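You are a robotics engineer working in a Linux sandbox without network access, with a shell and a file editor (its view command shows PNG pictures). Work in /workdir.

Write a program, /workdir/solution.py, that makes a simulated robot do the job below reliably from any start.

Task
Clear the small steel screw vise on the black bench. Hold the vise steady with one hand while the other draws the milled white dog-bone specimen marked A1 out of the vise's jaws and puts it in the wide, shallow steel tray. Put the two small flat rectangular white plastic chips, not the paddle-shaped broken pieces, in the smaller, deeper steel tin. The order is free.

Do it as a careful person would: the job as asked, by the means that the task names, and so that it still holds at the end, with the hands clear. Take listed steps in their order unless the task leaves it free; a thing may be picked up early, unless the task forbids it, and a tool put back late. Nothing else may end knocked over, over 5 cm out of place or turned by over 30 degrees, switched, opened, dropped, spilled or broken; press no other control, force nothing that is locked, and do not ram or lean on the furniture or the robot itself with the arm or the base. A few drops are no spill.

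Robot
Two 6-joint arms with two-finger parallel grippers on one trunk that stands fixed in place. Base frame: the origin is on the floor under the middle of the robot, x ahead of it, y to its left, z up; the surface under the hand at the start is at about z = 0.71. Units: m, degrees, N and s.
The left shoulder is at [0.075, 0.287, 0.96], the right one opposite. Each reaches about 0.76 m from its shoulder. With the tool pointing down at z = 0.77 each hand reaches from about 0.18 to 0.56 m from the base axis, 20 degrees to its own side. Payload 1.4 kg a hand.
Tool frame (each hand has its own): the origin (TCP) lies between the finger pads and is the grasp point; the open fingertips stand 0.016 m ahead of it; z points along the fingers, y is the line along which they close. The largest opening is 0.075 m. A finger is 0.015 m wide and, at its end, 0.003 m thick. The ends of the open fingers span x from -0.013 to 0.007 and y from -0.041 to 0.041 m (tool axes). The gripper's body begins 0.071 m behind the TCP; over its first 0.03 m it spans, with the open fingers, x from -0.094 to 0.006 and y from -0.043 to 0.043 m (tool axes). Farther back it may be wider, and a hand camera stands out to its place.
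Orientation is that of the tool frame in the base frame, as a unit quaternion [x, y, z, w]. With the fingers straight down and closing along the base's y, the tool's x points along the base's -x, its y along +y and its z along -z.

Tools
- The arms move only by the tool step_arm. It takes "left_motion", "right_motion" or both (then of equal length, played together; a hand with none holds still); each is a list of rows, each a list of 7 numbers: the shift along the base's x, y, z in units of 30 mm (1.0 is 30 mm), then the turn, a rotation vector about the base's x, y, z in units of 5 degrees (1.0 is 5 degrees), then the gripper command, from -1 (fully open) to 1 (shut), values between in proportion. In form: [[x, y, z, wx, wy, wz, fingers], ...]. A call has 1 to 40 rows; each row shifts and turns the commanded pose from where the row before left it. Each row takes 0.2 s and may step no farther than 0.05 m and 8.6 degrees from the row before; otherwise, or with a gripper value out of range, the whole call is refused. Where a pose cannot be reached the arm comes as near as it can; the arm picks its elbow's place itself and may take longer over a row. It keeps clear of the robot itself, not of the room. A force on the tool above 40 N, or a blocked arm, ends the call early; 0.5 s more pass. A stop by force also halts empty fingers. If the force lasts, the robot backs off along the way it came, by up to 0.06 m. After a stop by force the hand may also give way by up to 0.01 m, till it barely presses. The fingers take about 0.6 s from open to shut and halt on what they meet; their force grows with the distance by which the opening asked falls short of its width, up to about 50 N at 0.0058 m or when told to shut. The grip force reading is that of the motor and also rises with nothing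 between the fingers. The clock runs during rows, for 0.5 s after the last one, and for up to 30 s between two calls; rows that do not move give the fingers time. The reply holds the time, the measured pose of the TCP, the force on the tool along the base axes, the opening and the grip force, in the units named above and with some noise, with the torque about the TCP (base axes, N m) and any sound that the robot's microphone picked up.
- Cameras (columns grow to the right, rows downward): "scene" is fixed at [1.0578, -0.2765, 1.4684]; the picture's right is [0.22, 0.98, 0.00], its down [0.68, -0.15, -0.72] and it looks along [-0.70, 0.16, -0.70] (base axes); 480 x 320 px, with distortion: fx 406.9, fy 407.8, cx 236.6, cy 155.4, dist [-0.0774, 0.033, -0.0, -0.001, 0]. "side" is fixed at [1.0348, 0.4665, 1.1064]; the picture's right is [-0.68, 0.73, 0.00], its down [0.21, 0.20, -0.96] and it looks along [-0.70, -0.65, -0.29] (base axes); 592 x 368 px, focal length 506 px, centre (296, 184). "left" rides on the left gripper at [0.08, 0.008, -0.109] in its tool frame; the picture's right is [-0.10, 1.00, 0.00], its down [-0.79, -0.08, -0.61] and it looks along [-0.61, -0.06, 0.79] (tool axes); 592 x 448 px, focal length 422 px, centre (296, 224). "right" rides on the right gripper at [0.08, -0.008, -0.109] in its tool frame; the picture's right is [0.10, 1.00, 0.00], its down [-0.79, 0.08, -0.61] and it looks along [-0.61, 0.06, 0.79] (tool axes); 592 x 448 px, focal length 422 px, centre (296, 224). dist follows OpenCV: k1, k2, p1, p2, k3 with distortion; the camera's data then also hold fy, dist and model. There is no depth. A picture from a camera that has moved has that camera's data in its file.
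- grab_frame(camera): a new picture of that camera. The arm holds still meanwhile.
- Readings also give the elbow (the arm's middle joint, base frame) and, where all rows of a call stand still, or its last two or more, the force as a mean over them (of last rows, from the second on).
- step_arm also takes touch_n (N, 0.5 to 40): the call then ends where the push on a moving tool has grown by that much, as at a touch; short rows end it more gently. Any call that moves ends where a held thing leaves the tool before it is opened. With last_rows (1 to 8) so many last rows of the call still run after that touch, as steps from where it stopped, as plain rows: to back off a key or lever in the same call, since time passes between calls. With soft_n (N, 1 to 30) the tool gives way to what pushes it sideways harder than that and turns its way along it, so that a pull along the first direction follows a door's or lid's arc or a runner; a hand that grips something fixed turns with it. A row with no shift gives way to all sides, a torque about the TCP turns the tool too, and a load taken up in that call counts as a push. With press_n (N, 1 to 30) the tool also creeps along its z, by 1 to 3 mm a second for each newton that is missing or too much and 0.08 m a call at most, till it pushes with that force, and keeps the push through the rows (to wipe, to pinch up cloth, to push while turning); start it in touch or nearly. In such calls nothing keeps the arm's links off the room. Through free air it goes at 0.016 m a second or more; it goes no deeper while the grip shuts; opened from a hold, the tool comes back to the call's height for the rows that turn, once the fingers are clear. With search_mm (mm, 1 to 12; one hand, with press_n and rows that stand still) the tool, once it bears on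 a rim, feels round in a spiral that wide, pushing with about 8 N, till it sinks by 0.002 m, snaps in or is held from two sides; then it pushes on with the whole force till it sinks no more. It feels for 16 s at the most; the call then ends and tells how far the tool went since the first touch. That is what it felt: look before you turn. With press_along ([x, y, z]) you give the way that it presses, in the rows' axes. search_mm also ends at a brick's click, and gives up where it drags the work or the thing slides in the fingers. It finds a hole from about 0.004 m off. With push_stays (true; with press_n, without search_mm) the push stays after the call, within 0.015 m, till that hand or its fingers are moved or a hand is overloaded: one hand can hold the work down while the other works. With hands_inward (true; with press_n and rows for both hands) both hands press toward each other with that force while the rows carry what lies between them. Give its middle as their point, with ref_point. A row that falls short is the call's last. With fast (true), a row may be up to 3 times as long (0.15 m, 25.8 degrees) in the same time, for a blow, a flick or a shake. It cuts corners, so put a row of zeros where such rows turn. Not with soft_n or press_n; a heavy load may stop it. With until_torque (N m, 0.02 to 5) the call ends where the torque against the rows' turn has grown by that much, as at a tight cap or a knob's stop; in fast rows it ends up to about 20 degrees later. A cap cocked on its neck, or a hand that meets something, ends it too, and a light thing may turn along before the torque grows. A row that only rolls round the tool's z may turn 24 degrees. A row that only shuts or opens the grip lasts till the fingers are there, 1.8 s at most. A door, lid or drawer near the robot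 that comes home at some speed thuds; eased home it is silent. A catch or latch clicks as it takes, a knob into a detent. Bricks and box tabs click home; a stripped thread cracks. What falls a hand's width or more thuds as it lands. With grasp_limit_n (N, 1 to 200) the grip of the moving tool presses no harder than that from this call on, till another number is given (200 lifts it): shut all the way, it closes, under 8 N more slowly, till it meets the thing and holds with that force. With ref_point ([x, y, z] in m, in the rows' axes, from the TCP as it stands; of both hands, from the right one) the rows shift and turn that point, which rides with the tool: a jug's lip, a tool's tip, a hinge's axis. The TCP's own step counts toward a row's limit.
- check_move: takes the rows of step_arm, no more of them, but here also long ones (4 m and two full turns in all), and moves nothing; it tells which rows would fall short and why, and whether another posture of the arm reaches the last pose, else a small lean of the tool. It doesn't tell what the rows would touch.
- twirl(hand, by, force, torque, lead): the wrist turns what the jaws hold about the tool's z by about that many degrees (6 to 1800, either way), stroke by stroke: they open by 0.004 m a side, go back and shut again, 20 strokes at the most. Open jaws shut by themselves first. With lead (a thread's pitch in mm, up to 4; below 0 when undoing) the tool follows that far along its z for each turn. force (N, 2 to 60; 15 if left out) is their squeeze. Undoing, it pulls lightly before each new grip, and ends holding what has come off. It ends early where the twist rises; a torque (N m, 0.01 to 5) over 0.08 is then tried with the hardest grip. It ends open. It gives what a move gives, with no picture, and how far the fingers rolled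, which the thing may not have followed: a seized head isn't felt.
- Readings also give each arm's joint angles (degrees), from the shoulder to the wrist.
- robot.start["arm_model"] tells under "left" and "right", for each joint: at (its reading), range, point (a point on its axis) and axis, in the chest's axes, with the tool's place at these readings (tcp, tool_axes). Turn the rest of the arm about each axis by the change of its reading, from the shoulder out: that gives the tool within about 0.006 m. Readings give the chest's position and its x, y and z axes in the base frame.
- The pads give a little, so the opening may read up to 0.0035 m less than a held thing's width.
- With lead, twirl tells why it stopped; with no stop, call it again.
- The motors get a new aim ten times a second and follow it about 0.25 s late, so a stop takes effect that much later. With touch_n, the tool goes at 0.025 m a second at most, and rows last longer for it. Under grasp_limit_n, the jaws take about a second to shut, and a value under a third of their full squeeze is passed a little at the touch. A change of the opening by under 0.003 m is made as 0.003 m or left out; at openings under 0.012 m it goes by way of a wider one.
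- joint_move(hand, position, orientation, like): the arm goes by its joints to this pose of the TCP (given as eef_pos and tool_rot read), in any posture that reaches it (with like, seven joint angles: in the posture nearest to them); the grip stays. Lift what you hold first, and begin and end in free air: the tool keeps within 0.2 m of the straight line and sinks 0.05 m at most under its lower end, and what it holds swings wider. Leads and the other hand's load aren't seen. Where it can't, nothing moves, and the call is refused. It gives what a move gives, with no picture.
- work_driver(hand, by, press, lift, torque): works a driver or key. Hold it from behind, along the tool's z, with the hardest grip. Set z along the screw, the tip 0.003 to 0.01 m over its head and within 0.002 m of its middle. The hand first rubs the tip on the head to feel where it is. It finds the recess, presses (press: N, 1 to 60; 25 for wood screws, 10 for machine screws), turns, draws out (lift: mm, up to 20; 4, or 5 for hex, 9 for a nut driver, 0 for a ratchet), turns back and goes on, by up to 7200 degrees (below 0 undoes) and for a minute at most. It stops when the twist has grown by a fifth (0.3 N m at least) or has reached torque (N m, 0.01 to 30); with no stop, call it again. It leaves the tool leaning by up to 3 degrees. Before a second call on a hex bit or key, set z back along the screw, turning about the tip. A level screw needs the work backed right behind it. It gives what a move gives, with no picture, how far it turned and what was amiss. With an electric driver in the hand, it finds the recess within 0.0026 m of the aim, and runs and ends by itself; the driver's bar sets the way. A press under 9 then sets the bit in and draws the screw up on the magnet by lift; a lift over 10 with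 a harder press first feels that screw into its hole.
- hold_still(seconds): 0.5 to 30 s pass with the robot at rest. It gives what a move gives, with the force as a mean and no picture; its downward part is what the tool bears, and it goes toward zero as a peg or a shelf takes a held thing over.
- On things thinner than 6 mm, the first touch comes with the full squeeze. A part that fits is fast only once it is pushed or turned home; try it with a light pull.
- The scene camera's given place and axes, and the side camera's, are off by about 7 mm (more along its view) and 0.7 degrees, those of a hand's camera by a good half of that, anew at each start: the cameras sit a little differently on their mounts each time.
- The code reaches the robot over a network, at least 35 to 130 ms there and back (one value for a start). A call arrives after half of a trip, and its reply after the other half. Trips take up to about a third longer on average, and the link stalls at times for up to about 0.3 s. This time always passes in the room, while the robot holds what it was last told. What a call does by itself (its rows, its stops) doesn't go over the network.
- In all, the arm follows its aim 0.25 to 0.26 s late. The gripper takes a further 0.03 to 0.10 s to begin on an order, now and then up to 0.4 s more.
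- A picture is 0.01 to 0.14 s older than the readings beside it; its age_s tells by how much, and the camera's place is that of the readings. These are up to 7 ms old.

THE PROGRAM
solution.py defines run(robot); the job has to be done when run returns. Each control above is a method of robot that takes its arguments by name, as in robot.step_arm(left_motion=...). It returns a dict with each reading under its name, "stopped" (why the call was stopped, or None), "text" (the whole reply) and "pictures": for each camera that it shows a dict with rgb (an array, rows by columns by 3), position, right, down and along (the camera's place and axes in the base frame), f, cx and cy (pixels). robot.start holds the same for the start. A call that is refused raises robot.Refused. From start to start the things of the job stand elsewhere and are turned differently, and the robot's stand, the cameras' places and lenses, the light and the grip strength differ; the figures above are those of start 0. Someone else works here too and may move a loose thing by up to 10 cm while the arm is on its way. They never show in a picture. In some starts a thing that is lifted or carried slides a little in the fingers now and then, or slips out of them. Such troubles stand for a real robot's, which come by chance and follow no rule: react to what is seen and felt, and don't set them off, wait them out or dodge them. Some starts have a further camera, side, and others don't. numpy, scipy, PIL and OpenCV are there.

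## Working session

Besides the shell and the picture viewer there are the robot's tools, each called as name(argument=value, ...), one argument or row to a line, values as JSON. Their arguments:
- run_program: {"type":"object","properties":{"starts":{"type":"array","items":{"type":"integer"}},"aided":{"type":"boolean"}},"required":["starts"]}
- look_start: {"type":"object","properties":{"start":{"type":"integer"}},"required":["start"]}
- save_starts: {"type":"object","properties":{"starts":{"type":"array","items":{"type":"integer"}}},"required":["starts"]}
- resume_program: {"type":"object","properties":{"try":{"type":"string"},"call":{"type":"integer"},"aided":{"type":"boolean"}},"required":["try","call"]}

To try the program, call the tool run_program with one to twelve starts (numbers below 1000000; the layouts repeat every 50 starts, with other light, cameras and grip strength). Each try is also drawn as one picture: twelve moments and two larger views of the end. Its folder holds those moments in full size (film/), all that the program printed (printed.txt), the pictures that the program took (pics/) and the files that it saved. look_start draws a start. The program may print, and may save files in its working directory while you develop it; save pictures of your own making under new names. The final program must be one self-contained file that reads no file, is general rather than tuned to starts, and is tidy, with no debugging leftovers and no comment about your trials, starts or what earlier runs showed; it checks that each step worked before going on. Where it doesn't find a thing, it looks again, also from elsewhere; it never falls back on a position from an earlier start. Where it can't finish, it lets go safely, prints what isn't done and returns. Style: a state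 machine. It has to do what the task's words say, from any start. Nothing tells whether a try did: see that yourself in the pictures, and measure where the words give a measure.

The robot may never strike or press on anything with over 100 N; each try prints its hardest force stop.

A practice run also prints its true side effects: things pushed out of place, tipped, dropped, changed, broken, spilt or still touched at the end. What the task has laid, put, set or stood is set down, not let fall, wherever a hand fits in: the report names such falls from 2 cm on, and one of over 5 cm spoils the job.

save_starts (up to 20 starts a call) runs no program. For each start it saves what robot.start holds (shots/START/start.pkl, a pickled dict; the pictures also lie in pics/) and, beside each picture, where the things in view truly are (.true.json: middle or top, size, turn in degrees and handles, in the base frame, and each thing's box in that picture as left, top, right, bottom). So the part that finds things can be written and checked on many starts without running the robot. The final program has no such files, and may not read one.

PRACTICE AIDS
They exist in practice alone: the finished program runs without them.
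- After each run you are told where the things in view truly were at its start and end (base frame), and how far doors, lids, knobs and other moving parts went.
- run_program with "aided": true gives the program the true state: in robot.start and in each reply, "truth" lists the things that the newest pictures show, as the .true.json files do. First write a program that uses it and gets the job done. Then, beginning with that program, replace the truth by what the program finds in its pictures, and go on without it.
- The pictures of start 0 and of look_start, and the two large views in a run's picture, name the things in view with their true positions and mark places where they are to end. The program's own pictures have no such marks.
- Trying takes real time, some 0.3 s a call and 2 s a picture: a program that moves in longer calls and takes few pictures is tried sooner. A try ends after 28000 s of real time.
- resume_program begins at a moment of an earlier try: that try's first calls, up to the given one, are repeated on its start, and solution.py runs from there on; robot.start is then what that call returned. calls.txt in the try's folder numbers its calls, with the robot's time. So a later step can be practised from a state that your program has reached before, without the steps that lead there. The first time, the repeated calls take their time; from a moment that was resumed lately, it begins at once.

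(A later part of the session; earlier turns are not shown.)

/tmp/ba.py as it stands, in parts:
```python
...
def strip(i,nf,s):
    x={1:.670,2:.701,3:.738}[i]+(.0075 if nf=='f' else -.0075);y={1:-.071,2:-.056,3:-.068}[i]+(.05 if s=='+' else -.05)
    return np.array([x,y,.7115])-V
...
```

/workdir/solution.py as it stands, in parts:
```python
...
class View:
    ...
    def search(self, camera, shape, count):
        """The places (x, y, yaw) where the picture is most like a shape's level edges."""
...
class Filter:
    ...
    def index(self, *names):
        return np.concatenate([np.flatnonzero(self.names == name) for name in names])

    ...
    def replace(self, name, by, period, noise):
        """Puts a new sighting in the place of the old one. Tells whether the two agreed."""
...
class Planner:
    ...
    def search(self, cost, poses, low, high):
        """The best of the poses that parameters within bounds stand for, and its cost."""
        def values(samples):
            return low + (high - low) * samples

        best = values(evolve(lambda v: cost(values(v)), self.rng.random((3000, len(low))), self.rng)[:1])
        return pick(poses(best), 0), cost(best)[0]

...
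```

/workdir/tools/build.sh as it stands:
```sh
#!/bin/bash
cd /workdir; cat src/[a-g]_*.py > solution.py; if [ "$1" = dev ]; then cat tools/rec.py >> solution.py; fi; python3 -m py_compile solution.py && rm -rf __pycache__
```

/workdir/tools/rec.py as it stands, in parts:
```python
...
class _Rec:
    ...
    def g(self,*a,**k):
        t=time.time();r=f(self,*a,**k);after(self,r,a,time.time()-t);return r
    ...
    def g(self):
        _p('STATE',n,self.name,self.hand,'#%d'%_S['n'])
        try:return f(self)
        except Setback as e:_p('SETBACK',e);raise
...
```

View /workdir/runs/009_start2/film.png

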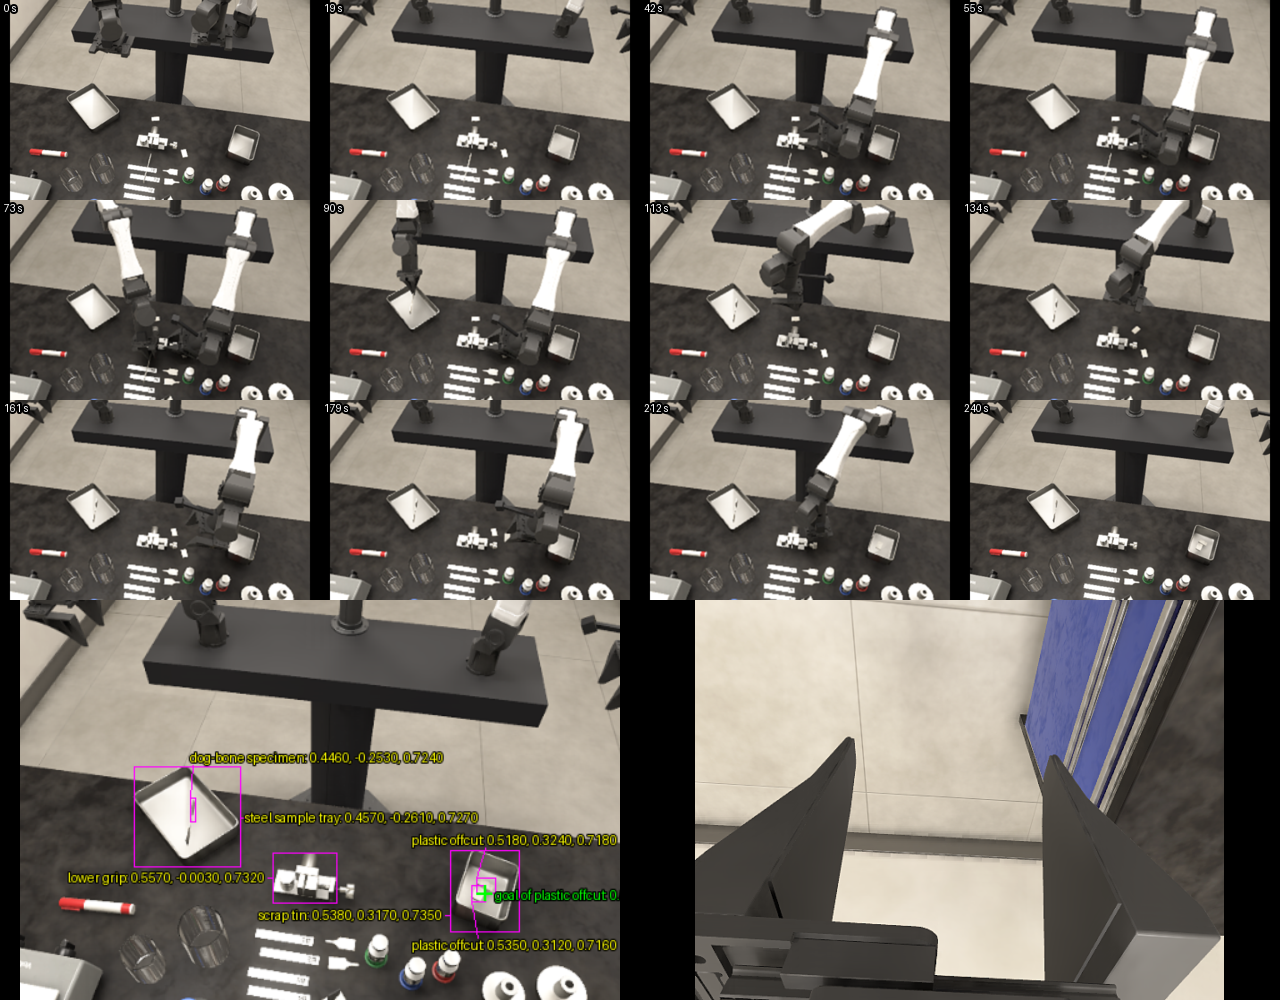

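```bash
cd /workdir && cut -c1-170 runs/009_start2/dev.txt
```

```text
STATE calibrate None None #0
      #1 3s l n13 d[-131.   373.9  -55.7] -> (167 521 221.0 y90 l1 t-0) w75.0 g0 F[2. 3. 1.]  
      #1 3s r n13 d[-189.  -358.5  -21.5] -> (171 -521 220.1 y-90 l-1 t0) w75.0 g0 F[ 3. -4.  1.]  
   CAL left True [ 4.053 -0.598 11.916]
   CAL right True [2.848 4.861 3.564]
   PIC 2 #4 scene tray[456 -267 50]e(-1 -6 -0) vise[559 -8 -1]e(2 -5 -1) tin[541 312 164]e(3 -5 -0)  0.5s
   PIC 3 #5 side -tray -vise tin[538 312 164]e(0 -5 -0)  0.3s
STATE choose None None #5
STATE prepare_specimen None None #5
      #6 8s r n14 d[201.1 257.8  16.1] -> (371 -261 239.2 y15 l-4 t3) w75.0 g0 F[-7. -1. -3.]  
   PIC 4 #7 right tray[464 -265 50]e(7 -4 -0) -vise -tin chip 1[470 -10 104]e(7 -1 -0)  1.1s
      #8 12s r n12 d[ 197.9  208.1 -115. ] -> (581 -62 141.2 y101 l-25 t2) w75.0 g0 F[-10.  -7.   0.]  
   PIC 5 #9 right -tray vise[569 -4 -0]e(12 -1 -0) -tin chip 1[475 -10 104]e(12 -1 0) specimen[681 -3 177]e(12 -0 2)  0.6s
   PLAN grip right specimen (642 -4 22.6 y7 l7 t45) w2 o22 c1.6 sp22 0.3s
STATE hold_vise specimen right #9
      #10 19s r n26 d[-401.  -452.7   92.6] -> (171 -518 214.4 y-89 l-1 t0) w75.0 g0 F[ 2. -4.  0.]  
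      #11 23s l n13 d[ 305.8 -219.5  -30.4] -> (477 301 193.8 y-11 l4 t5) w75.0 g0 F[-1. -0.  0.]  
   PIC 6 #12 left -tray -vise tin[539 320 164]e(1 3 0) -chip 1 -specimen  0.7s
      #13 27s l n12 d[  17.1 -290.9  -35.2] -> (491 16 154.5 y-101 l23 t-11) w75.0 g0 F[-4.  4.  0.]  
   PIC 7 #14 left -tray vise[559 3 361]e(2 6 1) -tin chip 1[465 -4 105]e(2 5 1) specimen[673 4 176]e(4 7 1)  0.3s
   PLAN hold left  (581 59 37.2 y92 l0 t-43) w30 o49 c3.8 sp22 3.3s
      #15 36s l n26 d[ 88.7  33.3 -18.9] -> (581 59 138.3 y91 l-1 t-43) w75.0 g0 F[-13.   1.   2.]  
      #16 38s l n3 d[  0.   -0.  -50.9] -> (583 59 90.9 y92 l0 t-43) w75.0 g0 F[0. 0. 1.]  
   PIC 8 #17 left -tray vise[557 5 361]e(-0 8 1) -tin chip 1[463 -2 105]e(0 7 1) specimen[668 7 177]e(-1 10 1)  0.1s
   PLAN hold left  (578 61 40.2 y92 l1 t-43) w30 o49 c3.8 sp22 3.1s
      #18 42s l n3 d[0. 0. 0.] -> (579 57 88.3 y92 l2 t-43) w48.9 g0 F[-8.  2.  2.]  
      #19 43s l n1 d[-1.5  4.5  1.9] -> (576 60 79.2 y92 l2 t-43) w48.9 g0 F[11. -1. -3.]  
      #20 44s l n1 d[ 2.   1.  11.1] -> (576 63 84.2 y92 l1 t-43) w48.9 g0 F[-4. -0. -1.]  
      #21 45s l n1 d[ 1.5 -1.8  6.2] -> (578 62 90.1 y92 l1 t-43) w48.9 g0 F[-2.  0. -1.]  
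      #22 46s l n1 d[ -0.5  -0.4 -14.9] -> (580 61 83.6 y92 l-0 t-43) w48.9 g0 F[2. 1. 1.]  
      #23 46s l n1 d[ -2.3   0.9 -15.2] -> (582 61 80.7 y92 l-1 t-43) w48.9 g0 F[ 0. -0.  2.]  
      #24 47s l n1 d[ -3.7   0.9 -15.3] -> (575 62 57.5 y92 l2 t-43) w48.9 g0 F[-10.   1.   2.]  
      #25 48s l n1 d[ 3.1 -0.6 -6.6] -> (581 60 56.4 y92 l0 t-43) w48.9 g0 F[ 6. -0.  0.]  
      #26 49s l n1 d[-2.8  1.7 -6.5] -> (574 62 43.6 y92 l2 t-43) w48.9 g0 F[-12.   2.   2.]  
      #27 50s l n1 d[ 3.4 -0.9  0.1] -> (580 62 48.0 y92 l1 t-43) w48.9 g0 F[-2. -0.  1.]  
      #28 50s l n1 d[-2.2 -0.1 -3.1] -> (580 61 45.5 y92 l0 t-43) w48.9 g0 F[ 2. -0.  0.]  
      #29 51s l n1 d[-1.8  0.4 -3.1] -> (579 61 44.5 y92 l1 t-43) w48.9 g0 F[ 6. -1. -1.]  
      #30 52s l n1 d[-1.1  0.7 -3.1] -> (577 62 41.8 y92 l1 t-43) w48.9 g0 F[-4.  1.  2.]  
      #31 53s l n1 d[ 1.1 -0.5 -1.5] -> (575 61 38.5 y92 l2 t-43) w48.9 g0 F[-12.   2.   4.]  
      #32 55s l n3 d[0. 0. 0.] -> (576 61 38.2 y92 l1 t-43) w30.3 g20 F[-4.  1.  2.]  
STATE take specimen right #32
   PLAN grip right specimen (629 6 23.3 y8 l13 t41) w2 o22 c2.7 sp23 0.3s
      #33 61s r n27 d[457.5 504.6 -88.8] -> (623 6 144.0 y8 l14 t41) w75.0 g0 F[-13.  -7.   1.]  
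      #34 63s r n4 d[  5.5  -0.1 -70.9] -> (631 9 71.0 y8 l13 t41) w75.0 g0 F[-5. -2.  1.]  
   PIC 9 #35 right -tray -vise -tin -chip 1 -specimen  0.5s
   PLAN grip right specimen (629 6 23.3 y8 l13 t41) w2 o22 c2.7 sp23 0.3s
      #36 65s r n3 d[0. 0. 0.] -> (634 9 72.7 y8 l13 t42) w22.2 g0 F[0. 1. 1.]  
      #37 66s r n1 d[-5.1 -2.7  0.7] -> (628 6 64.3 y8 l13 t41) w22.2 g0 F[ 7.  3. -1.]  
      #38 67s r n1 d[0.5 0.6 8.9] -> (626 5 66.1 y8 l13 t40) w22.2 g0 F[13.  6. -4.]  
      #39 68s r n1 d[2.9 1.7 7.1] -> (628 5 70.0 y8 l13 t41) w22.2 g0 F[-2. -1. -2.]  
      #40 69s r n1 d[  1.1   1.3 -15.1] -> (634 9 72.6 y8 l13 t43) w22.2 g0 F[-6. -3.  1.]  
      #41 69s r n1 d[ -5.3  -2.3 -14.8] -> (631 7 65.0 y8 l13 t42) w22.2 g0 F[4. 4. 1.]  
      #42 70s r n1 d[ -2.7  -0.4 -14.9] -> (626 5 48.7 y8 l13 t41) w22.2 g0 F[-0.  1.  1.]  
      #43 71s r n1 d[  2.4   1.1 -10.3] -> (626 4 32.0 y8 l13 t40) w22.2 g0 F[-8. -4.  2.]  
      #44 72s r n1 d[ 2.8  1.8 -3.6] -> (631 8 32.6 y8 l13 t42) w22.2 g0 F[-5. -2.  2.]  
      #45 73s r n1 d[-2.5 -1.9 -3.6] -> (629 7 27.9 y8 l13 t41) w22.2 g0 F[-7. -2.  2.]  
      #46 73s r n1 d[ 0.  -0.9 -3. ] -> (629 7 27.0 y8 l13 t41) w22.2 g0 F[ 4.  2. -0.]  
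      #47 74s r n1 d[-0.5 -0.7 -3. ] -> (630 6 25.5 y8 l13 t41) w22.2 g0 F[-0.  1.  2.]  
      #48 75s r n1 d[-1.6  0.2 -2.2] -> (630 7 25.1 y8 l13 t41) w22.2 g0 F[-2. -0.  3.]  
      #49 76s r n1 d[-0.9 -0.5 -1.8] -> (629 7 25.1 y8 l13 t41) w22.2 g0 F[3. 2. 3.]  
      #50 78s r n3 d[0. 0. 0.] -> (631 7 24.0 y8 l13 t42) w1.5 g22 F[-2. -1.  2.]  
      #51 80s r n6 d[  1.2   0.6 111.3] -> (623 1 105.0 y7 l12 t39) w1.5 g21 F[-2. -1. -2.]  
      #52 81s r n2 d[ 9.   5.4 29.7] -> (633 7 139.6 y8 l13 t42) w1.5 g22 F[13.  6. -2.]  
   PIC 10 #53 right -tray -vise -tin -chip 1  0.2s
STATE put specimen right #53
   PLAN setdown right tray (423 -263 27.5 y11 l-0 t40) w2 o14 c0.1 sp178 0.4s
      #54 85s r n11 d[-211.6 -265.4    0.9] -> (424 -261 144.7 y11 l0 t41) w1.5 g22 F[ 5.  2. -0.]  
      #55 86s r n2 d[ -1.9  -1.9 -37.6] -> (423 -263 112.5 y11 l-0 t41) w1.5 g22 F[0. 0. 2.]  
   PIC 11 #56 right tray[461 -256 51]e(4 5 1) vise[557 4 361]e(-0 6 1) -tin -chip 1  0.1s
   PLAN setdown right tray (430 -253 27.6 y11 l-0 t40) w2 o14 c0.1 sp182 0.4s
      #57 87s r n1 d[ 6.9  9.4 -5.9] -> (426 -256 104.8 y11 l-0 t40) w1.5 g21 F[-5. -1.  0.]  
      #58 88s r n1 d[3.3 2.5 2.6] -> (430 -253 107.8 y11 l-0 t40) w1.5 g21 F[-4. -1.  0.]  
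      #59 89s r n1 d[ -0.8  -0.  -15.3] -> (432 -254 94.9 y10 l-1 t41) w1.5 g22 F[-2. -2.  3.]  
      #60 90s r n1 d[ -3.    0.5 -15.2] -> (429 -253 79.0 y10 l-1 t40) w1.5 g22 F[-0.  0.  3.]  
      #61 90s r n1 d[  0.8  -0.1 -15.4] -> (429 -253 64.3 y11 l-0 t40) w1.5 g21 F[-0. -0.  2.]  
      #62 91s r n1 d[  0.2  -0.1 -15.1] -> (430 -252 50.6 y11 l-0 t41) w1.5 g22 F[0. 0. 3.]  
      #63 92s r n1 d[-0.3 -0.7 -9.4] -> (430 -253 39.6 y11 l-0 t41) w1.5 g22 F[ 0. -0.  3.]  
      #64 93s r n1 d[-0.2 -0.5 -4.9] -> (429 -253 36.0 y11 l-0 t41) w1.5 g22 F[-0. -0.  2.]  
      #65 94s r n1 d[ 0.  -0.4 -3.4] -> (428 -253 30.8 y11 l-1 t40) w1.5 g22 F[-2. -1.  2.]  
      #66 94s r n1 d[ 1.5 -0.4 -3.1] -> (430 -253 27.7 y11 l-1 t40) w1.5 g21 F[-0.  0.  2.]  
      #67 96s r n3 d[0. 0. 0.] -> (430 -253 27.7 y11 l-1 t40) w14.4 g0 F[-2. -0.  1.]  
      #68 98s r n6 d[  1.3   0.1 109.7] -> (426 -253 129.9 y11 l-0 t40) w14.4 g0 F[ 0.  0. -3.]  
      #69 99s r n3 d[0. 0. 0.] -> (426 -253 130.2 y11 l-1 t40) w74.7 g0 F[-0. -0. -2.]  
   PIC 12 #70 right tray[462 -256 51]e(5 5 1) vise[557 5 361]e(0 7 1) -tin -chip 1  0.1s
STATE let_go specimen right #70
      #71 101s l n3 d[0. 0. 0.] -> (576 61 38.2 y92 l1 t-43) w44.1 g0 F[-6.  0.  2.]  
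      #72 102s l n5 d[-0.5  0.1 96.4] -> (570 63 116.4 y92 l3 t-42) w44.1 g0 F[-4. -0. -2.]  
      #73 103s l n1 d[ 6.1 -1.6 18.9] -> (578 61 138.9 y92 l1 t-43) w44.1 g0 F[-6.  0. -2.]  
STATE choose specimen right #73
STATE prepare_chip specimen right #73
      #74 107s r n14 d[-258.1 -261.7   95.9] -> (174 -518 223.4 y-90 l0 t1) w74.7 g0 F[-0.  4. -2.]  
   PLAN grip left chip 1 (464 -2 16.1 y-75 l0 t9) w18 o38 c0.1 sp28 0.3s
STATE take chip 1 left #74
   PLAN grip left chip 1 (464 -2 16.1 y-74 l0 t9) w18 o38 c0.1 sp28 0.4s
      #75 112s l n22 d[-115.8  -65.6   -5.5] -> (464 -1 137.7 y-75 l-1 t9) w75.0 g0 F[-2.  1. -1.]  
      #76 114s l n4 d[ -1.3  -0.9 -71.4] -> (464 -2 71.7 y-75 l0 t10) w75.0 g0 F[ 0. -0.  2.]  
   PIC 13 #77 left tray[461 -256 51]e(4 5 1) vise[557 4 361]e(-0 7 1) -tin chip 1[462 -2 106]e(-1 7 2)  0.1s
   PLAN grip left chip 1 (462 -2 16.1 y-74 l0 t9) w18 o38 c0.1 sp30 0.5s
      #78 117s l n3 d[0. 0. 0.] -> (464 0 69.0 y-74 l0 t9) w39.0 g0 F[ 0. -1.  0.]  
      #79 118s l n1 d[ -1.7  -1.8 -15. ] -> (464 -1 61.0 y-74 l0 t10) w39.0 g0 F[-0.  1.  1.]  
      #80 119s l n1 d[ -1.4  -0.4 -15. ] -> (464 -2 47.3 y-74 l0 t9) w39.0 g0 F[1. 1. 2.]  
      #81 120s l n1 d[ -1.3   0.8 -12.5] -> (461 -1 34.6 y-74 l-0 t9) w39.0 g0 F[-5.  4.  3.]  
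      #82 121s l n1 d[ 1.3 -0.3 -7.3] -> (460 -1 23.2 y-74 l-1 t9) w39.0 g0 F[-9.  8.  2.]  
      #83 122s l n1 d[ 2.1 -0.5 -2.8] -> (464 -3 19.5 y-74 l0 t10) w39.0 g0 F[-5.  4.  1.]  
      #84 122s l n1 d[-2.1  1.3 -3.1] -> (463 -3 19.1 y-74 l0 t9) w39.0 g0 F[ 4. -2.  2.]  
      #85 123s l n1 d[-0.8  1.5 -3.1] -> (463 -2 18.6 y-74 l0 t9) w39.0 g0 F[-2.  1.  2.]  
      #86 125s l n3 d[0. 0. 0.] -> (462 -2 18.7 y-74 l-0 t9) w17.1 g19 F[ 1. -2.  2.]  
      #87 127s l n6 d[ -0.   0. 116.] -> (460 -0 122.1 y-74 l-1 t9) w17.1 g18 F[ 9. -7.  0.]  
      #88 128s l n1 d[ 1.9 -2.  13.1] -> (462 -2 135.5 y-74 l-0 t9) w17.1 g18 F[-4.  4. -2.]  
   PIC 14 #89 left -tray vise[557 4 361]e(-0 7 1) -tin  0.2s
STATE put chip 1 left #89
   PLAN setdown left tin (533 324 25.1 y64 l4 t17) w18 o30 c0.2 sp60 0.3s
      #90 131s l n18 d[ 83.3 331.8  -0.4] -> (501 115 133.8 y-24 l3 t6) w0.0 g16 F[-1.  0.  0.] stopped in row 7 (left hand): the held thing left the tool; the commanded 
SETBACK a move was stopped: stopped in row 7 (left hand): the held thing left the tool; the commanded pose is now the measured one
STATE recover chip 1 left #90
STATE let_go chip 1 left #90
      #91 132s l n3 d[0. 0. 0.] -> (501 115 133.6 y-24 l3 t6) w14.1 g0 F[-2.  1. -0.]  
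STATE choose chip 1 left #91
STATE prepare_chip chip 1 left #91
      #92 134s l n4 d[-67.7 -91.7   6. ] -> (439 27 135.2 y-5 l-12 t0) w75.0 g0 F[ 9. -5. -0.]  
   PIC 15 #93 left tray[461 -255 51]e(4 6 1) vise[557 5 361]e(-0 8 1) -tin chip 2[497 83 145]e(-2 7 2)  0.1s
   PLAN grip left chip 2 (496 83 16.0 y-35 l0 t6) w18 o38 c0.0 sp29 0.5s
STATE take chip 2 left #93
   PLAN grip left chip 2 (496 83 16.0 y-35 l0 t6) w18 o38 c0.0 sp28 0.6s
      #94 137s l n5 d[59.5 54.8  0.1] -> (493 78 143.3 y-35 l-1 t7) w75.0 g0 F[-13.   7.  -1.]  
      #95 138s l n4 d[  3.5   4.9 -77.4] -> (497 80 68.8 y-35 l-0 t6) w75.0 g0 F[-0. -1.  4.]  
   PIC 16 #96 left -tray vise[557 6 361]e(-0 9 1) -tin chip 2[497 83 145]e(-2 7 2) chip 3[588 125 21]e(-3 9 2)  0.1s
   PLAN grip left chip 2 (497 83 16.0 y-35 l0 t6) w18 o38 c0.0 sp28 0.6s
      #97 142s l n3 d[0. 0. 0.] -> (496 80 66.2 y-36 l0 t5) w39.0 g0 F[-1.  0.  1.]  
      #98 143s l n1 d[  0.5   3.1 -15. ] -> (498 81 55.7 y-36 l0 t6) w39.0 g0 F[ 1. -2.  2.]  
      #99 144s l n1 d[ -1.2   2.4 -15.1] -> (496 86 37.2 y-35 l0 t5) w39.0 g0 F[-4.  1.  2.]  
      #100 144s l n1 d[ 0.5 -2.5 -8.3] -> (500 83 31.2 y-35 l0 t6) w39.0 g0 F[-2. -1.  2.]  
      #101 145s l n1 d[-3.3 -0.1 -6.1] -> (494 84 21.1 y-36 l-0 t5) w39.0 g0 F[-7.  3.  3.]  
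      #102 146s l n1 d[ 2.5 -1.2 -2.9] -> (495 84 19.7 y-35 l0 t5) w39.0 g0 F[-7.  3.  2.]  
      #103 147s l n1 d[ 1.5 -0.8 -2.9] -> (499 84 17.4 y-35 l-0 t6) w39.0 g0 F[ 1. -1.  0.]  
      #104 148s l n1 d[-2.1 -0.5 -3. ] -> (498 83 17.1 y-35 l0 t6) w39.0 g0 F[ 2. -2.  2.]  
      #105 148s l n1 d[-1.8  0.4 -3. ] -> (498 82 16.9 y-36 l0 t6) w39.0 g0 F[ 2. -1.  4.]  
      #106 151s l n3 d[0. 0. 0.] -> (498 82 17.1 y-36 l0 t6) w17.1 g19 F[ 6. -4.  2.]  
      #107 153s l n6 d[ -0.    0.  117.6] -> (491 85 115.4 y-36 l-0 t4) w17.1 g18 F[ 1.  1. -3.]  
      #108 155s l n2 d[ 6.8 -3.7 20. ] -> (502 80 148.8 y-36 l0 t7) w0.0 g20 F[ 4. -2.  0.] stopped in row 2 (left hand): the held thing left the tool; the commanded pose
SETBACK a move was stopped: stopped in row 2 (left hand): the held thing left the tool; the commanded pose is now the measured one
STATE recover chip 2 left #108
STATE let_go chip 2 left #108
      #109 156s l n3 d[0. 0. 0.] -> (500 81 144.4 y-35 l0 t6) w14.1 g0 F[ 5. -2.  1.]  
STATE choose chip 2 left #109
STATE prepare_chip chip 2 left #109
   PLAN grip left chip 3 (587 129 16.4 y97 l0 t-21) w30 o50 c1.6 sp23 0.3s
STATE take chip 3 left #109
   PLAN grip left chip 3 (587 129 16.4 y97 l0 t-21) w30 o50 c1.6 sp23 0.3s
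      #110 161s l n17 d[88.8 50.3 -6.9] -> (585 129 140.3 y97 l-0 t-20) w75.0 g0 F[-9.  0. -0.]  
      #111 162s l n4 d[  1.7  -0.5 -73.7] -> (590 128 73.4 y97 l-1 t-21) w75.0 g0 F[3. 0. 1.]  
   PIC 17 #112 left -tray -vise -tin chip 3[587 126 21]e(-4 10 2) chip 4[508 79 20]e(-3 9 1)  0.2s
   PLAN grip left chip 3 (587 128 16.4 y97 l-0 t-21) w30 o50 c1.6 sp23 0.4s
      #113 165s l n3 d[0. 0. 0.] -> (587 127 66.1 y98 l0 t-22) w51.0 g0 F[ 4. -1. -1.]  
      #114 166s l n1 d[ -0.6   1.3 -15. ] -> (590 127 59.1 y98 l-0 t-21) w51.0 g0 F[-9.  1.  4.]  
      #115 166s l n1 d[ -2.9   1.1 -15.1] -> (584 128 39.3 y97 l1 t-21) w51.0 g0 F[-7.  0.  1.]  
      #116 167s l n1 d[ 3.2 -0.1 -8.9] -> (588 128 34.4 y97 l-0 t-21) w51.0 g0 F[-7.  0.  3.]  
      #117 168s l n1 d[-1.5  0.4 -7.2] -> (589 128 28.1 y97 l-1 t-21) w51.0 g0 F[6. 0. 0.]  
      #118 169s l n1 d[-2.5  0.5 -4.8] -> (587 129 21.1 y97 l-0 t-21) w51.0 g0 F[ 5. -0. -0.]  
      #119 170s l n1 d[ 0.2 -0.3 -3. ] -> (586 129 19.0 y97 l0 t-21) w51.0 g0 F[-5.  0.  2.]  
      #120 171s l n1 d[ 1.2 -0.8 -2.9] -> (588 128 18.4 y97 l-0 t-21) w51.0 g0 F[ 1. -0.  1.]  
      #121 172s l n1 d[-1.7 -0.  -3.1] -> (588 128 17.4 y97 l-0 t-21) w51.0 g1 F[-2.  1.  2.]  
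      #122 172s l n1 d[-1.8  0.4 -3. ] -> (588 127 17.3 y98 l-0 t-22) w51.0 g0 F[ 7. -1.  2.]  
      #123 173s l n1 d[-1.5  1.6 -0.1] -> (588 127 16.8 y98 l-0 t-22) w51.0 g0 F[-13.   2.   4.]  
      #124 174s l n1 d[-0.9  1.2 -3. ] -> (588 127 16.8 y97 l-0 t-21) w51.0 g0 F[-8.  2.  4.]  
      #125 176s l n3 d[0. 0. 0.] -> (587 127 17.0 y97 l-0 t-21) w29.4 g20 F[1. 0. 3.]  
      #126 178s l n6 d[ -0.3   0.  117.7] -> (579 131 108.2 y97 l2 t-19) w29.4 g20 F[ 0.  0. -2.]  
      #127 179s l n2 d[ 8.6 -3.8 27.3] -> (587 130 133.9 y98 l-0 t-20) w29.4 g20 F[-5.  1. -3.]  
   PIC 18 #128 left -tray -vise -tin chip 4[508 79 20]e(-3 9 1)  0.2s
STATE put chip 3 left #128
   PLAN setdown left tin (524 315 25.3 y71 l7 t7) w30 o42 c0.9 sp37 0.3s
      #129 182s l n6 d[-57.5 188.5  -2.6] -> (521 310 140.7 y70 l7 t5) w29.1 g18 F[-10.   0.  -2.]  
      #130 183s l n2 d[  2.9   4.6 -35.3] -> (529 315 115.7 y70 l6 t7) w29.1 g18 F[2. 0. 1.]  
   PIC 19 #131 left -tray -vise tin[531 329 165]e(-7 12 1) -chip 4  0.2s
   PLAN setdown left tin (523 316 25.3 y71 l7 t7) w30 o42 c0.9 sp38 0.3s
      #132 184s l n1 d[ -7.    2.4 -11.6] -> (523 316 105.4 y71 l8 t7) w29.1 g17 F[ 4. -0.  1.]  
      #133 185s l n1 d[ -0.7  -0.1 -15. ] -> (523 318 91.5 y71 l7 t7) w29.1 g18 F[ 2. -1.  2.]  
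      #134 186s l n1 d[ -0.3  -2.  -15. ] -> (522 317 75.7 y71 l8 t7) w29.1 g18 F[-6.  0.  1.]  
      #135 187s l n1 d[  0.6  -0.7 -14.8] -> (524 316 61.2 y71 l7 t7) w29.1 g18 F[ 2. -0.  2.]  
      #136 187s l n1 d[ -1.3  -0.3 -14.3] -> (523 316 46.2 y71 l8 t7) w29.1 g18 F[ 5. -0. -1.]  
      #137 188s l n1 d[-0.5  0.3 -8.2] -> (524 316 36.5 y71 l7 t7) w29.1 g17 F[ 7.  0. -1.]  
      #138 189s l n1 d[-1.   0.2 -4.5] -> (522 317 32.8 y71 l7 t7) w29.1 g17 F[-7. -1.  3.]  
      #139 190s l n1 d[ 1.2 -1.  -3. ] -> (521 317 30.6 y71 l8 t7) w29.1 g18 F[-1. -0. -1.]  
      #140 191s l n1 d[ 1.7 -1.  -2.9] -> (521 316 29.8 y71 l8 t7) w29.1 g18 F[-8.  1.  3.]  
      #141 191s l n1 d[ 1.3  0.4 -2.9] -> (522 315 29.5 y71 l8 t7) w29.1 g18 F[-8.  0.  3.]  
      #142 192s l n1 d[ 0.8  0.5 -3. ] -> (522 316 28.9 y71 l8 t7) w29.1 g18 F[-7.  0.  6.]  
      #143 194s l n3 d[0. 0. 0.] -> (529 316 27.7 y71 l6 t7) w42.0 g0 F[-2. -1.  2.]  
      #144 196s l n6 d[  0.2   0.  107. ] -> (522 315 116.3 y71 l8 t7) w42.0 g0 F[-2.  0. -3.]  
      #145 196s l n2 d[ 6.7  0.6 19.2] -> (530 317 135.4 y71 l6 t7) w42.0 g0 F[12. -0. -1.]  
      #146 198s l n3 d[0. 0. 0.] -> (530 317 135.7 y71 l6 t8) w75.0 g0 F[8. 0. 0.]  
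   PIC 20 #147 left -tray -vise tin[531 330 165]e(-7 13 1) -chip 4  0.2s
STATE let_go chip 3 left #147
STATE choose chip 3 left #147
STATE prepare_chip chip 3 left #147
   PLAN grip left chip 4 (507 77 16.2 y20 l0 t14) w18 o38 c0.2 sp48 0.4s
STATE take chip 4 left #147
   PLAN grip left chip 4 (507 77 16.2 y20 l-0 t14) w18 o38 c0.2 sp48 0.4s
      #148 201s l n7 d[ -30.5 -245.1    1.5] -> (505 78 133.9 y20 l-0 t14) w75.0 g0 F[ 6. -4.  1.]  
      #149 202s l n4 d[  1.8  -1.  -67.4] -> (510 74 81.5 y20 l-1 t15) w75.0 g0 F[ 0. -0.  2.]  
   PIC 21 #150 left -tray vise[556 6 361]e(-1 9 1) -tin chip 4[508 77 21]e(-3 7 2)  0.2s
   PLAN grip left chip 4 (507 77 16.2 y20 l0 t14) w18 o38 c0.2 sp48 0.5s
      #151 206s l n3 d[0. 0. 0.] -> (508 77 76.4 y19 l-1 t15) w39.0 g0 F[ 1. -1.  1.]  
      #152 207s l n1 d[ -1.7   0.5 -10.4] -> (506 77 67.9 y20 l0 t14) w39.0 g0 F[-5.  2.  1.]  
      #153 208s l n1 d[  0.7   0.3 -14.9] -> (507 77 55.1 y20 l0 t14) w39.0 g0 F[-1. -0.  0.]  
      #154 208s l n1 d[ -0.5  -0.1 -14.9] -> (510 76 42.0 y20 l-0 t14) w39.0 g0 F[ 2. -2.  1.]  
      #155 209s l n1 d[ -3.3   0.7 -10.4] -> (507 77 30.9 y20 l-0 t14) w39.0 g0 F[-2. -0.  2.]  
      #156 210s l n1 d[-0.7  0.3 -5.9] -> (507 76 24.7 y20 l-0 t14) w39.0 g0 F[ 1. -0.  1.]  
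      #157 211s l n1 d[ 0.1  0.9 -3.4] -> (507 77 21.3 y20 l-0 t14) w39.0 g0 F[ 2. -1.  2.]  
      #158 212s l n1 d[ 0.   0.5 -3. ] -> (506 77 19.1 y20 l-0 t14) w39.0 g0 F[ 1. -1.  3.]  
      #159 212s l n1 d[ 1.   0.1 -3. ] -> (506 78 18.5 y20 l-0 t14) w39.0 g0 F[-6.  3.  3.]  
      #160 213s l n1 d[ 1.  -0.5 -3. ] -> (506 77 18.4 y20 l0 t14) w39.0 g0 F[-9.  4.  4.]  
      #161 216s l n3 d[0. 0. 0.] -> (509 76 18.7 y20 l-0 t14) w17.1 g20 F[-6.  4.  4.]  
      #162 217s l n6 d[ -0.   0. 116.] -> (501 79 111.9 y19 l1 t13) w17.1 g19 F[-1.  1. -3.]  
      #163 218s l n2 d[ 8.3 -4.  23.6] -> (515 73 145.9 y20 l-1 t15) w17.1 g19 F[-11.   5.  -2.]  
   PIC 22 #164 left -tray vise[556 6 361]e(-1 9 1) -tin  0.2s
STATE put chip 4 left #164
   PLAN setdown left tin (512 332 25.0 y64 l11 t18) w18 o30 c0.7 sp59 0.3s
      #165 221s l n7 d[  4.4 265.3 -13. ] -> (512 334 125.5 y63 l11 t18) w17.1 g19 F[ 5.  0. -1.]  
      #166 222s l n2 d[ -0.2  -2.3 -20.3] -> (509 333 105.9 y64 l11 t18) w17.1 g19 F[10.  0. -1.]  
   PIC 23 #167 left -tray -vise -tin  0.2s
   PLAN setdown left tin (512 332 25.1 y64 l11 t18) w18 o30 c0.7 sp55 0.3s
      #168 223s l n1 d[  3.   -1.5 -15. ] -> (516 331 103.2 y64 l10 t19) w17.1 g18 F[-0.  0.  1.]  
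      #169 224s l n1 d[ -3.2   0.6 -15.3] -> (510 331 85.9 y64 l12 t18) w17.1 g18 F[-0.  0.  1.]  
      #170 225s l n1 d[  2.1   1.3 -14.9] -> (513 332 71.2 y64 l11 t18) w17.1 g19 F[-8.  0.  2.]  
      #171 226s l n1 d[ -0.7  -0.3 -15. ] -> (515 332 57.5 y64 l11 t18) w17.1 g19 F[ 1. -1.  2.]  
      #172 227s l n1 d[ -2.1   0.  -13. ] -> (512 331 44.1 y64 l11 t18) w17.1 g19 F[ 2. -1.  2.]  
      #173 227s l n1 d[ 0.5  0.7 -7.6] -> (511 332 36.0 y64 l12 t18) w17.1 g19 F[ 1. -0.  1.]  
      #174 228s l n1 d[ 1.5 -0.3 -4.3] -> (508 332 29.5 y64 l12 t18) w17.1 g19 F[-3. -1.  2.]  
      #175 229s l n1 d[ 4.1 -0.2  0.2] -> (512 332 29.5 y64 l12 t18) w17.1 g18 F[-8.  1.  3.]  
      #176 230s l n1 d[ 0.5 -0.5 -3. ] -> (512 333 29.4 y64 l12 t18) w17.1 g19 F[-6.  0.  2.]  
      #177 231s l n1 d[ 0.1 -0.7 -3. ] -> (514 332 29.3 y64 l11 t18) w17.1 g19 F[ 5. -1.  4.]  
      #178 232s l n3 d[0. 0. 0.] -> (513 332 28.5 y64 l11 t18) w30.0 g0 F[-4.  1.  2.]  
      #179 234s l n6 d[ -0.1   0.  106.2] -> (513 332 118.6 y64 l12 t18) w30.0 g0 F[ 7. -0. -3.]  
      #180 235s l n1 d[ 0.5  0.7 16.6] -> (516 331 137.6 y64 l11 t18) w30.0 g0 F[ 6.  1. -1.]  
      #181 236s l n3 d[0. 0. 0.] -> (516 331 137.4 y64 l10 t18) w75.0 g0 F[ 5. -0.  0.]  
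   PIC 24 #182 left -tray -vise tin[530 330 165]e(-8 13 1)  0.1s
STATE let_go chip 4 left #182
STATE choose chip 4 left #182
STATE finish chip 4 left #182
      #183 240s l n14 d[-350.5  204.9   78.7] -> (170 523 225.6 y90 l0 t-0) w75.0 g0 F[2. 4. 2.]  
```

```bash
cd /workdir
cat > tools/sum.py <<'E'
import sys,re,glob
full='-p' in sys.argv
for pat in [a for a in sys.argv[1:] if a[0]!='-']:
  for d in sorted(glob.glob(f'/workdir/runs/{pat}')):
    L=open(d+'/dev.txt').read().split('\n');out=[];last='';pics=0
    for i,l in enumerate(L):
        s=l.strip()
        if s.startswith('STATE'):
            t=s.split()
            if t[1] in('hold_vise','take','put','put_back','put_aside','drag','finish'):out.append('\n  '*(t[1]!='put')+f'{t[1]} {t[2][:4]}{t[-2][0]}{t[-1]}')
        elif s.startswith('SETBACK'):out.append('!!'+s[8:].replace('a move was stopped: ','').replace('; the commanded pose is now the measured one','')[:110]+'!!')
        elif s.startswith('CAL') and 'False' in s:out.append('CALFAIL')
        elif s.startswith('PIC'):
            t=s.split();pics+=1
            if full:out.append('\n      '+re.sub(r' -\w+( \d+)?','',re.sub(r'\[.*?\]','',s)).replace(') ',')|') if 0 else '\n      '+re.sub(r' -[a-z]+L?( \d+)?','',re.sub(r'\[.*?\]','',s)))
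            else:out.append('p'+t[1]+''.join(m[0] if m!='tin' else 'n' for m in re.findall(r' (tray|tin|vise|specimen|chip)(?:L|C| \d+)?\[',s)))
        elif s.startswith('PLAN'):last=s
        elif s.startswith('#') and ' n3 d[0. 0. 0.]' in s and re.search(r' g(\d+)',s) and int(re.search(r' g(\d+)',s).group(1))>8:
            out.append('PLAN'+last[last.index('('):last.rindex(' ')]+' GOT'+s[s.index('('):s.index(' F[')])
        elif 'Traceback' in s:out.append('\n'.join(L[i:]));break
    print(d.split('/')[-1],' '.join(out))
E
python3 tools/sum.py '009*'
```

```text
009_start2 p2tvn p3n p4tc p5vcs 
  hold_vise specr#9 p6n p7vcs p8vcs PLAN(578 61 40.2 y92 l1 t-43) w30 o49 c3.8 sp22 GOT(576 61 38.2 y92 l1 t-43) w30.3 g20 
  take specr#32 p9 PLAN(629 6 23.3 y8 l13 t41) w2 o22 c2.7 sp23 GOT(631 7 24.0 y8 l13 t42) w1.5 g22 p10 put specr#53 p11tv p12tv 
  take chipl#74 p13tvc PLAN(462 -2 16.1 y-74 l0 t9) w18 o38 c0.1 sp30 GOT(462 -2 18.7 y-74 l-0 t9) w17.1 g19 p14v put chipl#89 !!stopped in row 7 (left hand): the held thing left the tool!! p15tvc 
  take chipl#93 p16vcc PLAN(497 83 16.0 y-35 l0 t6) w18 o38 c0.0 sp28 GOT(498 82 17.1 y-36 l0 t6) w17.1 g19 !!stopped in row 2 (left hand): the held thing left the tool!! 
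  take chipl#109 p17cc PLAN(587 128 16.4 y97 l-0 t-21) w30 o50 c1.6 sp23 GOT(587 127 17.0 y97 l-0 t-21) w29.4 g20 p18c put chipl#128 p19n p20n 
  take chipl#147 p21vc PLAN(507 77 16.2 y20 l0 t14) w18 o38 c0.2 sp48 GOT(509 76 18.7 y20 l-0 t14) w17.1 g20 p22v put chipl#164 p23 p24n 
  finish chipl#182
```

run_program(
  starts=[0,1,3,4],
  aided=true,
)

```text
start 0: the program ran to its end; ended at 298 s after 246 calls; force stops 0; side effects: none; picture: runs/010_start0/film.png
truly, at the start (base frame, m): lower grip middle [0.557, -0.053, 0.732], turned -90.0 degrees; dog-bone specimen middle [0.644, -0.051, 0.721], turned -94.0 degrees; steel sample tray middle [0.465, -0.401, 0.727], turned 15.0 degrees; plastic offcut middle [0.415, -0.055, 0.712], turned 65.0 degrees; scrap tin middle [0.522, 0.197, 0.735], turned 163.0 degrees; plastic offcut middle [0.43, 0.074, 0.712], turned 125.0 degrees; lower grip jaw middle [0.58, -0.038, 0.739], slid to 0.002 (shut 0.0, open 0.006); lower grip clamp screw middle [0.579, 0.027, 0.74], turned to 480.0 degrees (shut 0.0, open 1320.0); medium lab beaker middle [0.71, -0.19, 0.757], turned -80.0 degrees; first strip end middle [0.67, -0.096, 0.711], turned to 0.0 degrees (shut 0.0, open 90.0); marker pen middle [0.671, -0.403, 0.719], turned -176.0 degrees; aluminium strip middle [0.67, -0.046, 0.711], turned -90.0 degrees; second strip end middle [0.701, -0.081, 0.711], turned to 0.0 degrees (shut 0.0, open 90.0); specimen half middle [0.694, -0.055, 0.722], turned -94.0 degrees; small lab beaker middle [0.761, -0.279, 0.748], turned -120.0 degrees
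truly, at the end (base frame, m): lower grip middle [0.557, -0.053, 0.732], turned -93.0 degrees; dog-bone specimen middle [0.451, -0.385, 0.724], turned -101.0 degrees; steel sample tray middle [0.465, -0.401, 0.727], turned 15.0 degrees; plastic offcut middle [0.51, 0.198, 0.716], turned -112.0 degrees; scrap tin middle [0.521, 0.2, 0.735], turned 164.0 degrees; plastic offcut middle [0.54, 0.195, 0.716], turned -107.0 degrees; specimen half middle [0.5, -0.394, 0.724], turned -101.0 degrees
truly, parts that move: lower grip jaw slides from 0 (shut) to 6 (open) mm: 2 at the start, 2 to 2 on the way, 2 at the end; lower grip clamp screw turns from 0 (shut) to 1320 (open) degrees: 480 at the start, 479.9 to 480 on the way, 480 at the end; first strip end turns from 0 (shut) to 90 (open) degrees: 0 at the start, 0 to 0 on the way, 0 at the end; second strip end turns from 0 (shut) to 90 (open) degrees: 0 at the start, 0 to 0 on the way, 0 at the end; stirrer plate heat dial turns from 270 (shut) to 0 (open) degrees: 270 at the start, 270 to 270 on the way, 270 at the end; third strip end turns from 0 (shut) to 90 (open) degrees: 0 at the start, 0 to 0 on the way, 0 at the end; red buffer plunger slides from 0 (shut) to 19 (open) mm: -0 at the start, -0 to -0 on the way, -0 at the end; green buffer plunger slides from 0 (shut) to 19 (open) mm: -0 at the start, -0 to -0 on the way, -0 at the end
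Setback: the left hand did not get down to its place.
Setback: a move was stopped: stopped in row 7 (left hand): the held thing left the tool; the commanded pose is now the measured one.
Setback: the left hand did not get down to its place.
Setback: a move was stopped: stopped in row 9 (left hand): the held thing left the tool; the commanded pose is now the measured one.

start 1: the program ran to its end; ended at 183 s after 142 calls; force stops 0; side effects: none; picture: runs/010_start1/film.png
truly, at the start (base frame, m): lower grip middle [0.507, -0.003, 0.732], turned -90.0 degrees; dog-bone specimen middle [0.594, -0.001, 0.721], turned -94.0 degrees; steel sample tray middle [0.469, -0.177, 0.727], turned 149.0 degrees; plastic offcut middle [0.383, 0.119, 0.712], turned 120.0 degrees; scrap tin middle [0.478, 0.285, 0.735], turned 146.0 degrees; plastic offcut middle [0.58, 0.075, 0.712], turned -95.0 degrees; lower grip jaw middle [0.53, 0.012, 0.739], slid to 0.002 (shut 0.0, open 0.006); lower grip clamp screw middle [0.529, 0.077, 0.74], turned to 480.0 degrees (shut 0.0, open 1320.0); first strip end middle [0.62, -0.046, 0.711], turned to 0.0 degrees (shut 0.0, open 90.0); red buffer plunger middle [0.638, 0.25, 0.764], slid to -0.0 (shut 0.0, open 0.019); green buffer plunger middle [0.63, 0.137, 0.764], slid to -0.0 (shut 0.0, open 0.019); aluminium strip middle [0.62, 0.004, 0.711], turned -90.0 degrees; medium lab beaker middle [0.66, -0.14, 0.757], turned -80.0 degrees; blue buffer plunger middle [0.658, 0.197, 0.764], slid to -0.0 (shut 0.0, open 0.019); specimen half middle [0.644, -0.005, 0.722], turned -94.0 degrees; spring buffer middle [0.638, 0.25, 0.73], turned -104.0 degrees
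truly, at the end (base frame, m): lower grip middle [0.507, -0.003, 0.732], turned -89.0 degrees; dog-bone specimen middle [0.441, -0.178, 0.724], turned -77.0 degrees; steel sample tray middle [0.469, -0.177, 0.727], turned 149.0 degrees; plastic offcut middle [0.484, 0.282, 0.716], turned -136.0 degrees; scrap tin middle [0.478, 0.285, 0.735], turned 146.0 degrees; plastic offcut middle [0.472, 0.306, 0.716], turned -42.0 degrees; small spanner jaw middle [0.436, 0.737, 0.714], slid to -0.0 (shut 0.0, open 0.012); small hex key middle [0.402, 0.784, 0.712], turned -95.0 degrees; small spanner middle [0.441, 0.801, 0.714], turned -86.0 degrees
truly, parts that move: lower grip jaw slides from 0 (shut) to 6 (open) mm: 2 at the start, 2 to 2 on the way, 2 at the end; lower grip clamp screw turns from 0 (shut) to 1320 (open) degrees: 480 at the start, 479 to 480 on the way, 479 at the end; first strip end turns from 0 (shut) to 90 (open) degrees: 0 at the start, 0 to 0 on the way, 0 at the end; red buffer plunger slides from 0 (shut) to 19 (open) mm: -0 at the start, -0 to -0 on the way, -0 at the end; green buffer plunger slides from 0 (shut) to 19 (open) mm: -0 at the start, -0 to -0 on the way, -0 at the end; blue buffer plunger slides from 0 (shut) to 19 (open) mm: -0 at the start, -0 to -0 on the way, -0 at the end; small spanner jaw slides from 0 (shut) to 12 (open) mm: -0 at the start, -0 to -0 on the way, -0 at the end; small spanner thumb screw turns from 0 (shut) to 1440 (open) degrees: 0 at the start, 0 to 0 on the way, 0 at the end

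start 3: the program ran to its end; ended at 188 s after 130 calls; force stops 0; side effects: none; picture: runs/010_start3/film.png
truly, at the start (base frame, m): lower grip middle [0.557, 0.047, 0.732], turned -90.0 degrees; dog-bone specimen middle [0.644, 0.049, 0.721], turned -94.0 degrees; steel sample tray middle [0.481, -0.191, 0.727], turned 88.0 degrees; plastic offcut middle [0.598, 0.131, 0.712], turned 61.0 degrees; scrap tin middle [0.451, 0.349, 0.735], turned -24.0 degrees; plastic offcut middle [0.584, 0.179, 0.712], turned -62.0 degrees; lower grip clamp screw middle [0.579, 0.127, 0.74], turned to 480.0 degrees (shut 0.0, open 1320.0); lower grip jaw middle [0.58, 0.062, 0.739], slid to 0.002 (shut 0.0, open 0.006); green buffer plunger middle [0.68, 0.187, 0.764], slid to -0.0 (shut 0.0, open 0.019); red buffer plunger middle [0.688, 0.3, 0.764], slid to -0.0 (shut 0.0, open 0.019); spring buffer middle [0.68, 0.187, 0.73], turned -68.0 degrees; spent specimen piece middle [0.665, 0.125, 0.711], turned -180.0 degrees; blue buffer plunger middle [0.708, 0.247, 0.764], slid to -0.0 (shut 0.0, open 0.019); first strip end middle [0.67, 0.004, 0.711], turned to 0.0 degrees (shut 0.0, open 90.0); medium lab beaker middle [0.71, -0.09, 0.757], turned -80.0 degrees; spring buffer middle [0.688, 0.3, 0.73], turned -104.0 degrees
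truly, at the end (base frame, m): lower grip middle [0.557, 0.048, 0.732], turned -91.0 degrees; dog-bone specimen middle [0.467, -0.194, 0.724], turned -46.0 degrees; steel sample tray middle [0.481, -0.191, 0.727], turned 89.0 degrees; plastic offcut middle [0.598, 0.131, 0.712], turned 61.0 degrees; scrap tin middle [0.451, 0.349, 0.735], turned -24.0 degrees; plastic offcut middle [0.449, 0.35, 0.716], turned 48.0 degrees
truly, parts that move: lower grip clamp screw turns from 0 (shut) to 1320 (open) degrees: 480 at the start, 480 to 480.1 on the way, 480.1 at the end; lower grip jaw slides from 0 (shut) to 6 (open) mm: 2 at the start, 2 to 2 on the way, 2 at the end; green buffer plunger slides from 0 (shut) to 19 (open) mm: -0 at the start, -0 to -0 on the way, -0 at the end; red buffer plunger slides from 0 (shut) to 19 (open) mm: -0 at the start, -0 to -0 on the way, -0 at the end; blue buffer plunger slides from 0 (shut) to 19 (open) mm: -0 at the start, -0 to -0 on the way, -0 at the end; first strip end turns from 0 (shut) to 90 (open) degrees: 0 at the start, 0 to 0 on the way, 0 at the end; second strip end turns from 0 (shut) to 90 (open) degrees: 0 at the start, 0 to 0 on the way, 0 at the end; third strip end turns from 0 (shut) to 90 (open) degrees: 0 at the start, 0 to 0 on the way, 0 at the end
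Setback: the left hand has no way to the chip.
Setback: the left hand has no way to the chip.
Setback: the left hand has no way to the chip.
Setback: the left hand has no way to the chip.
Setback: the left hand has no way to the chip.
Setback: the left hand has no way to the chip.
Not done: 1 chip still to be put away.

start 4: the program ran to its end; ended at 204 s after 156 calls; force stops 0; side effects: none; picture: runs/010_start4/film.png
truly, at the start (base frame, m): lower grip middle [0.507, -0.003, 0.732], turned -90.0 degrees; dog-bone specimen middle [0.594, -0.001, 0.721], turned -94.0 degrees; steel sample tray middle [0.498, -0.199, 0.727], turned -98.0 degrees; plastic offcut middle [0.454, 0.081, 0.712], turned 0.0 degrees; scrap tin middle [0.424, 0.295, 0.735], turned 6.0 degrees; plastic offcut middle [0.382, 0.129, 0.712], turned -149.0 degrees; lower grip clamp screw middle [0.529, 0.077, 0.74], turned to 480.0 degrees (shut 0.0, open 1320.0); red buffer plunger middle [0.638, 0.25, 0.764], slid to -0.0 (shut 0.0, open 0.019); green buffer plunger middle [0.63, 0.137, 0.764], slid to -0.0 (shut 0.0, open 0.019); lower grip jaw middle [0.53, 0.012, 0.739], slid to 0.002 (shut 0.0, open 0.006); blue buffer plunger middle [0.658, 0.197, 0.764], slid to -0.0 (shut 0.0, open 0.019); spring buffer middle [0.638, 0.25, 0.73], turned -104.0 degrees; spring buffer middle [0.63, 0.137, 0.73], turned -68.0 degrees; spring buffer middle [0.658, 0.197, 0.73], turned -81.0 degrees; spent specimen piece middle [0.615, 0.075, 0.711], turned -180.0 degrees; upper platen middle [0.662, 0.345, 0.731], turned -90.0 degrees
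truly, at the end (base frame, m): 
truly, parts that move: lower grip clamp screw turns from 0 (shut) to 1320 (open) degrees: 480 at the start, 480 to 480.1 on the way, 480.1 at the end; red buffer plunger slides from 0 (shut) to 19 (open) mm: -0 at the start, -0 to -0 on the way, -0 at the end; green buffer plunger slides from 0 (shut) to 19 (open) mm: -0 at the start, -0 to -0 on the way, -0 at the end; lower grip jaw slides from 0 (shut) to 6 (open) mm: 2 at the start, 2 to 2 on the way, 2 at the end; blue buffer plunger slides from 0 (shut) to 19 (open) mm: -0 at the start, -0 to -0 on the way, -0 at the end; emergency stop knob turns from 0 (shut) to 45 (open) degrees: -0 at the start, -0 to -0 on the way, -0 at the end; small spanner jaw slides from 0 (shut) to 12 (open) mm: -0 at the start, -0 to -0 on the way, -0 at the end; first strip end turns from 0 (shut) to 90 (open) degrees: 0 at the start, 0 to 0 on the way, 0 at the end
Setback: a move was stopped: stopped in row 5 (left hand): the held thing left the tool; the commanded pose is now the measured one.
```

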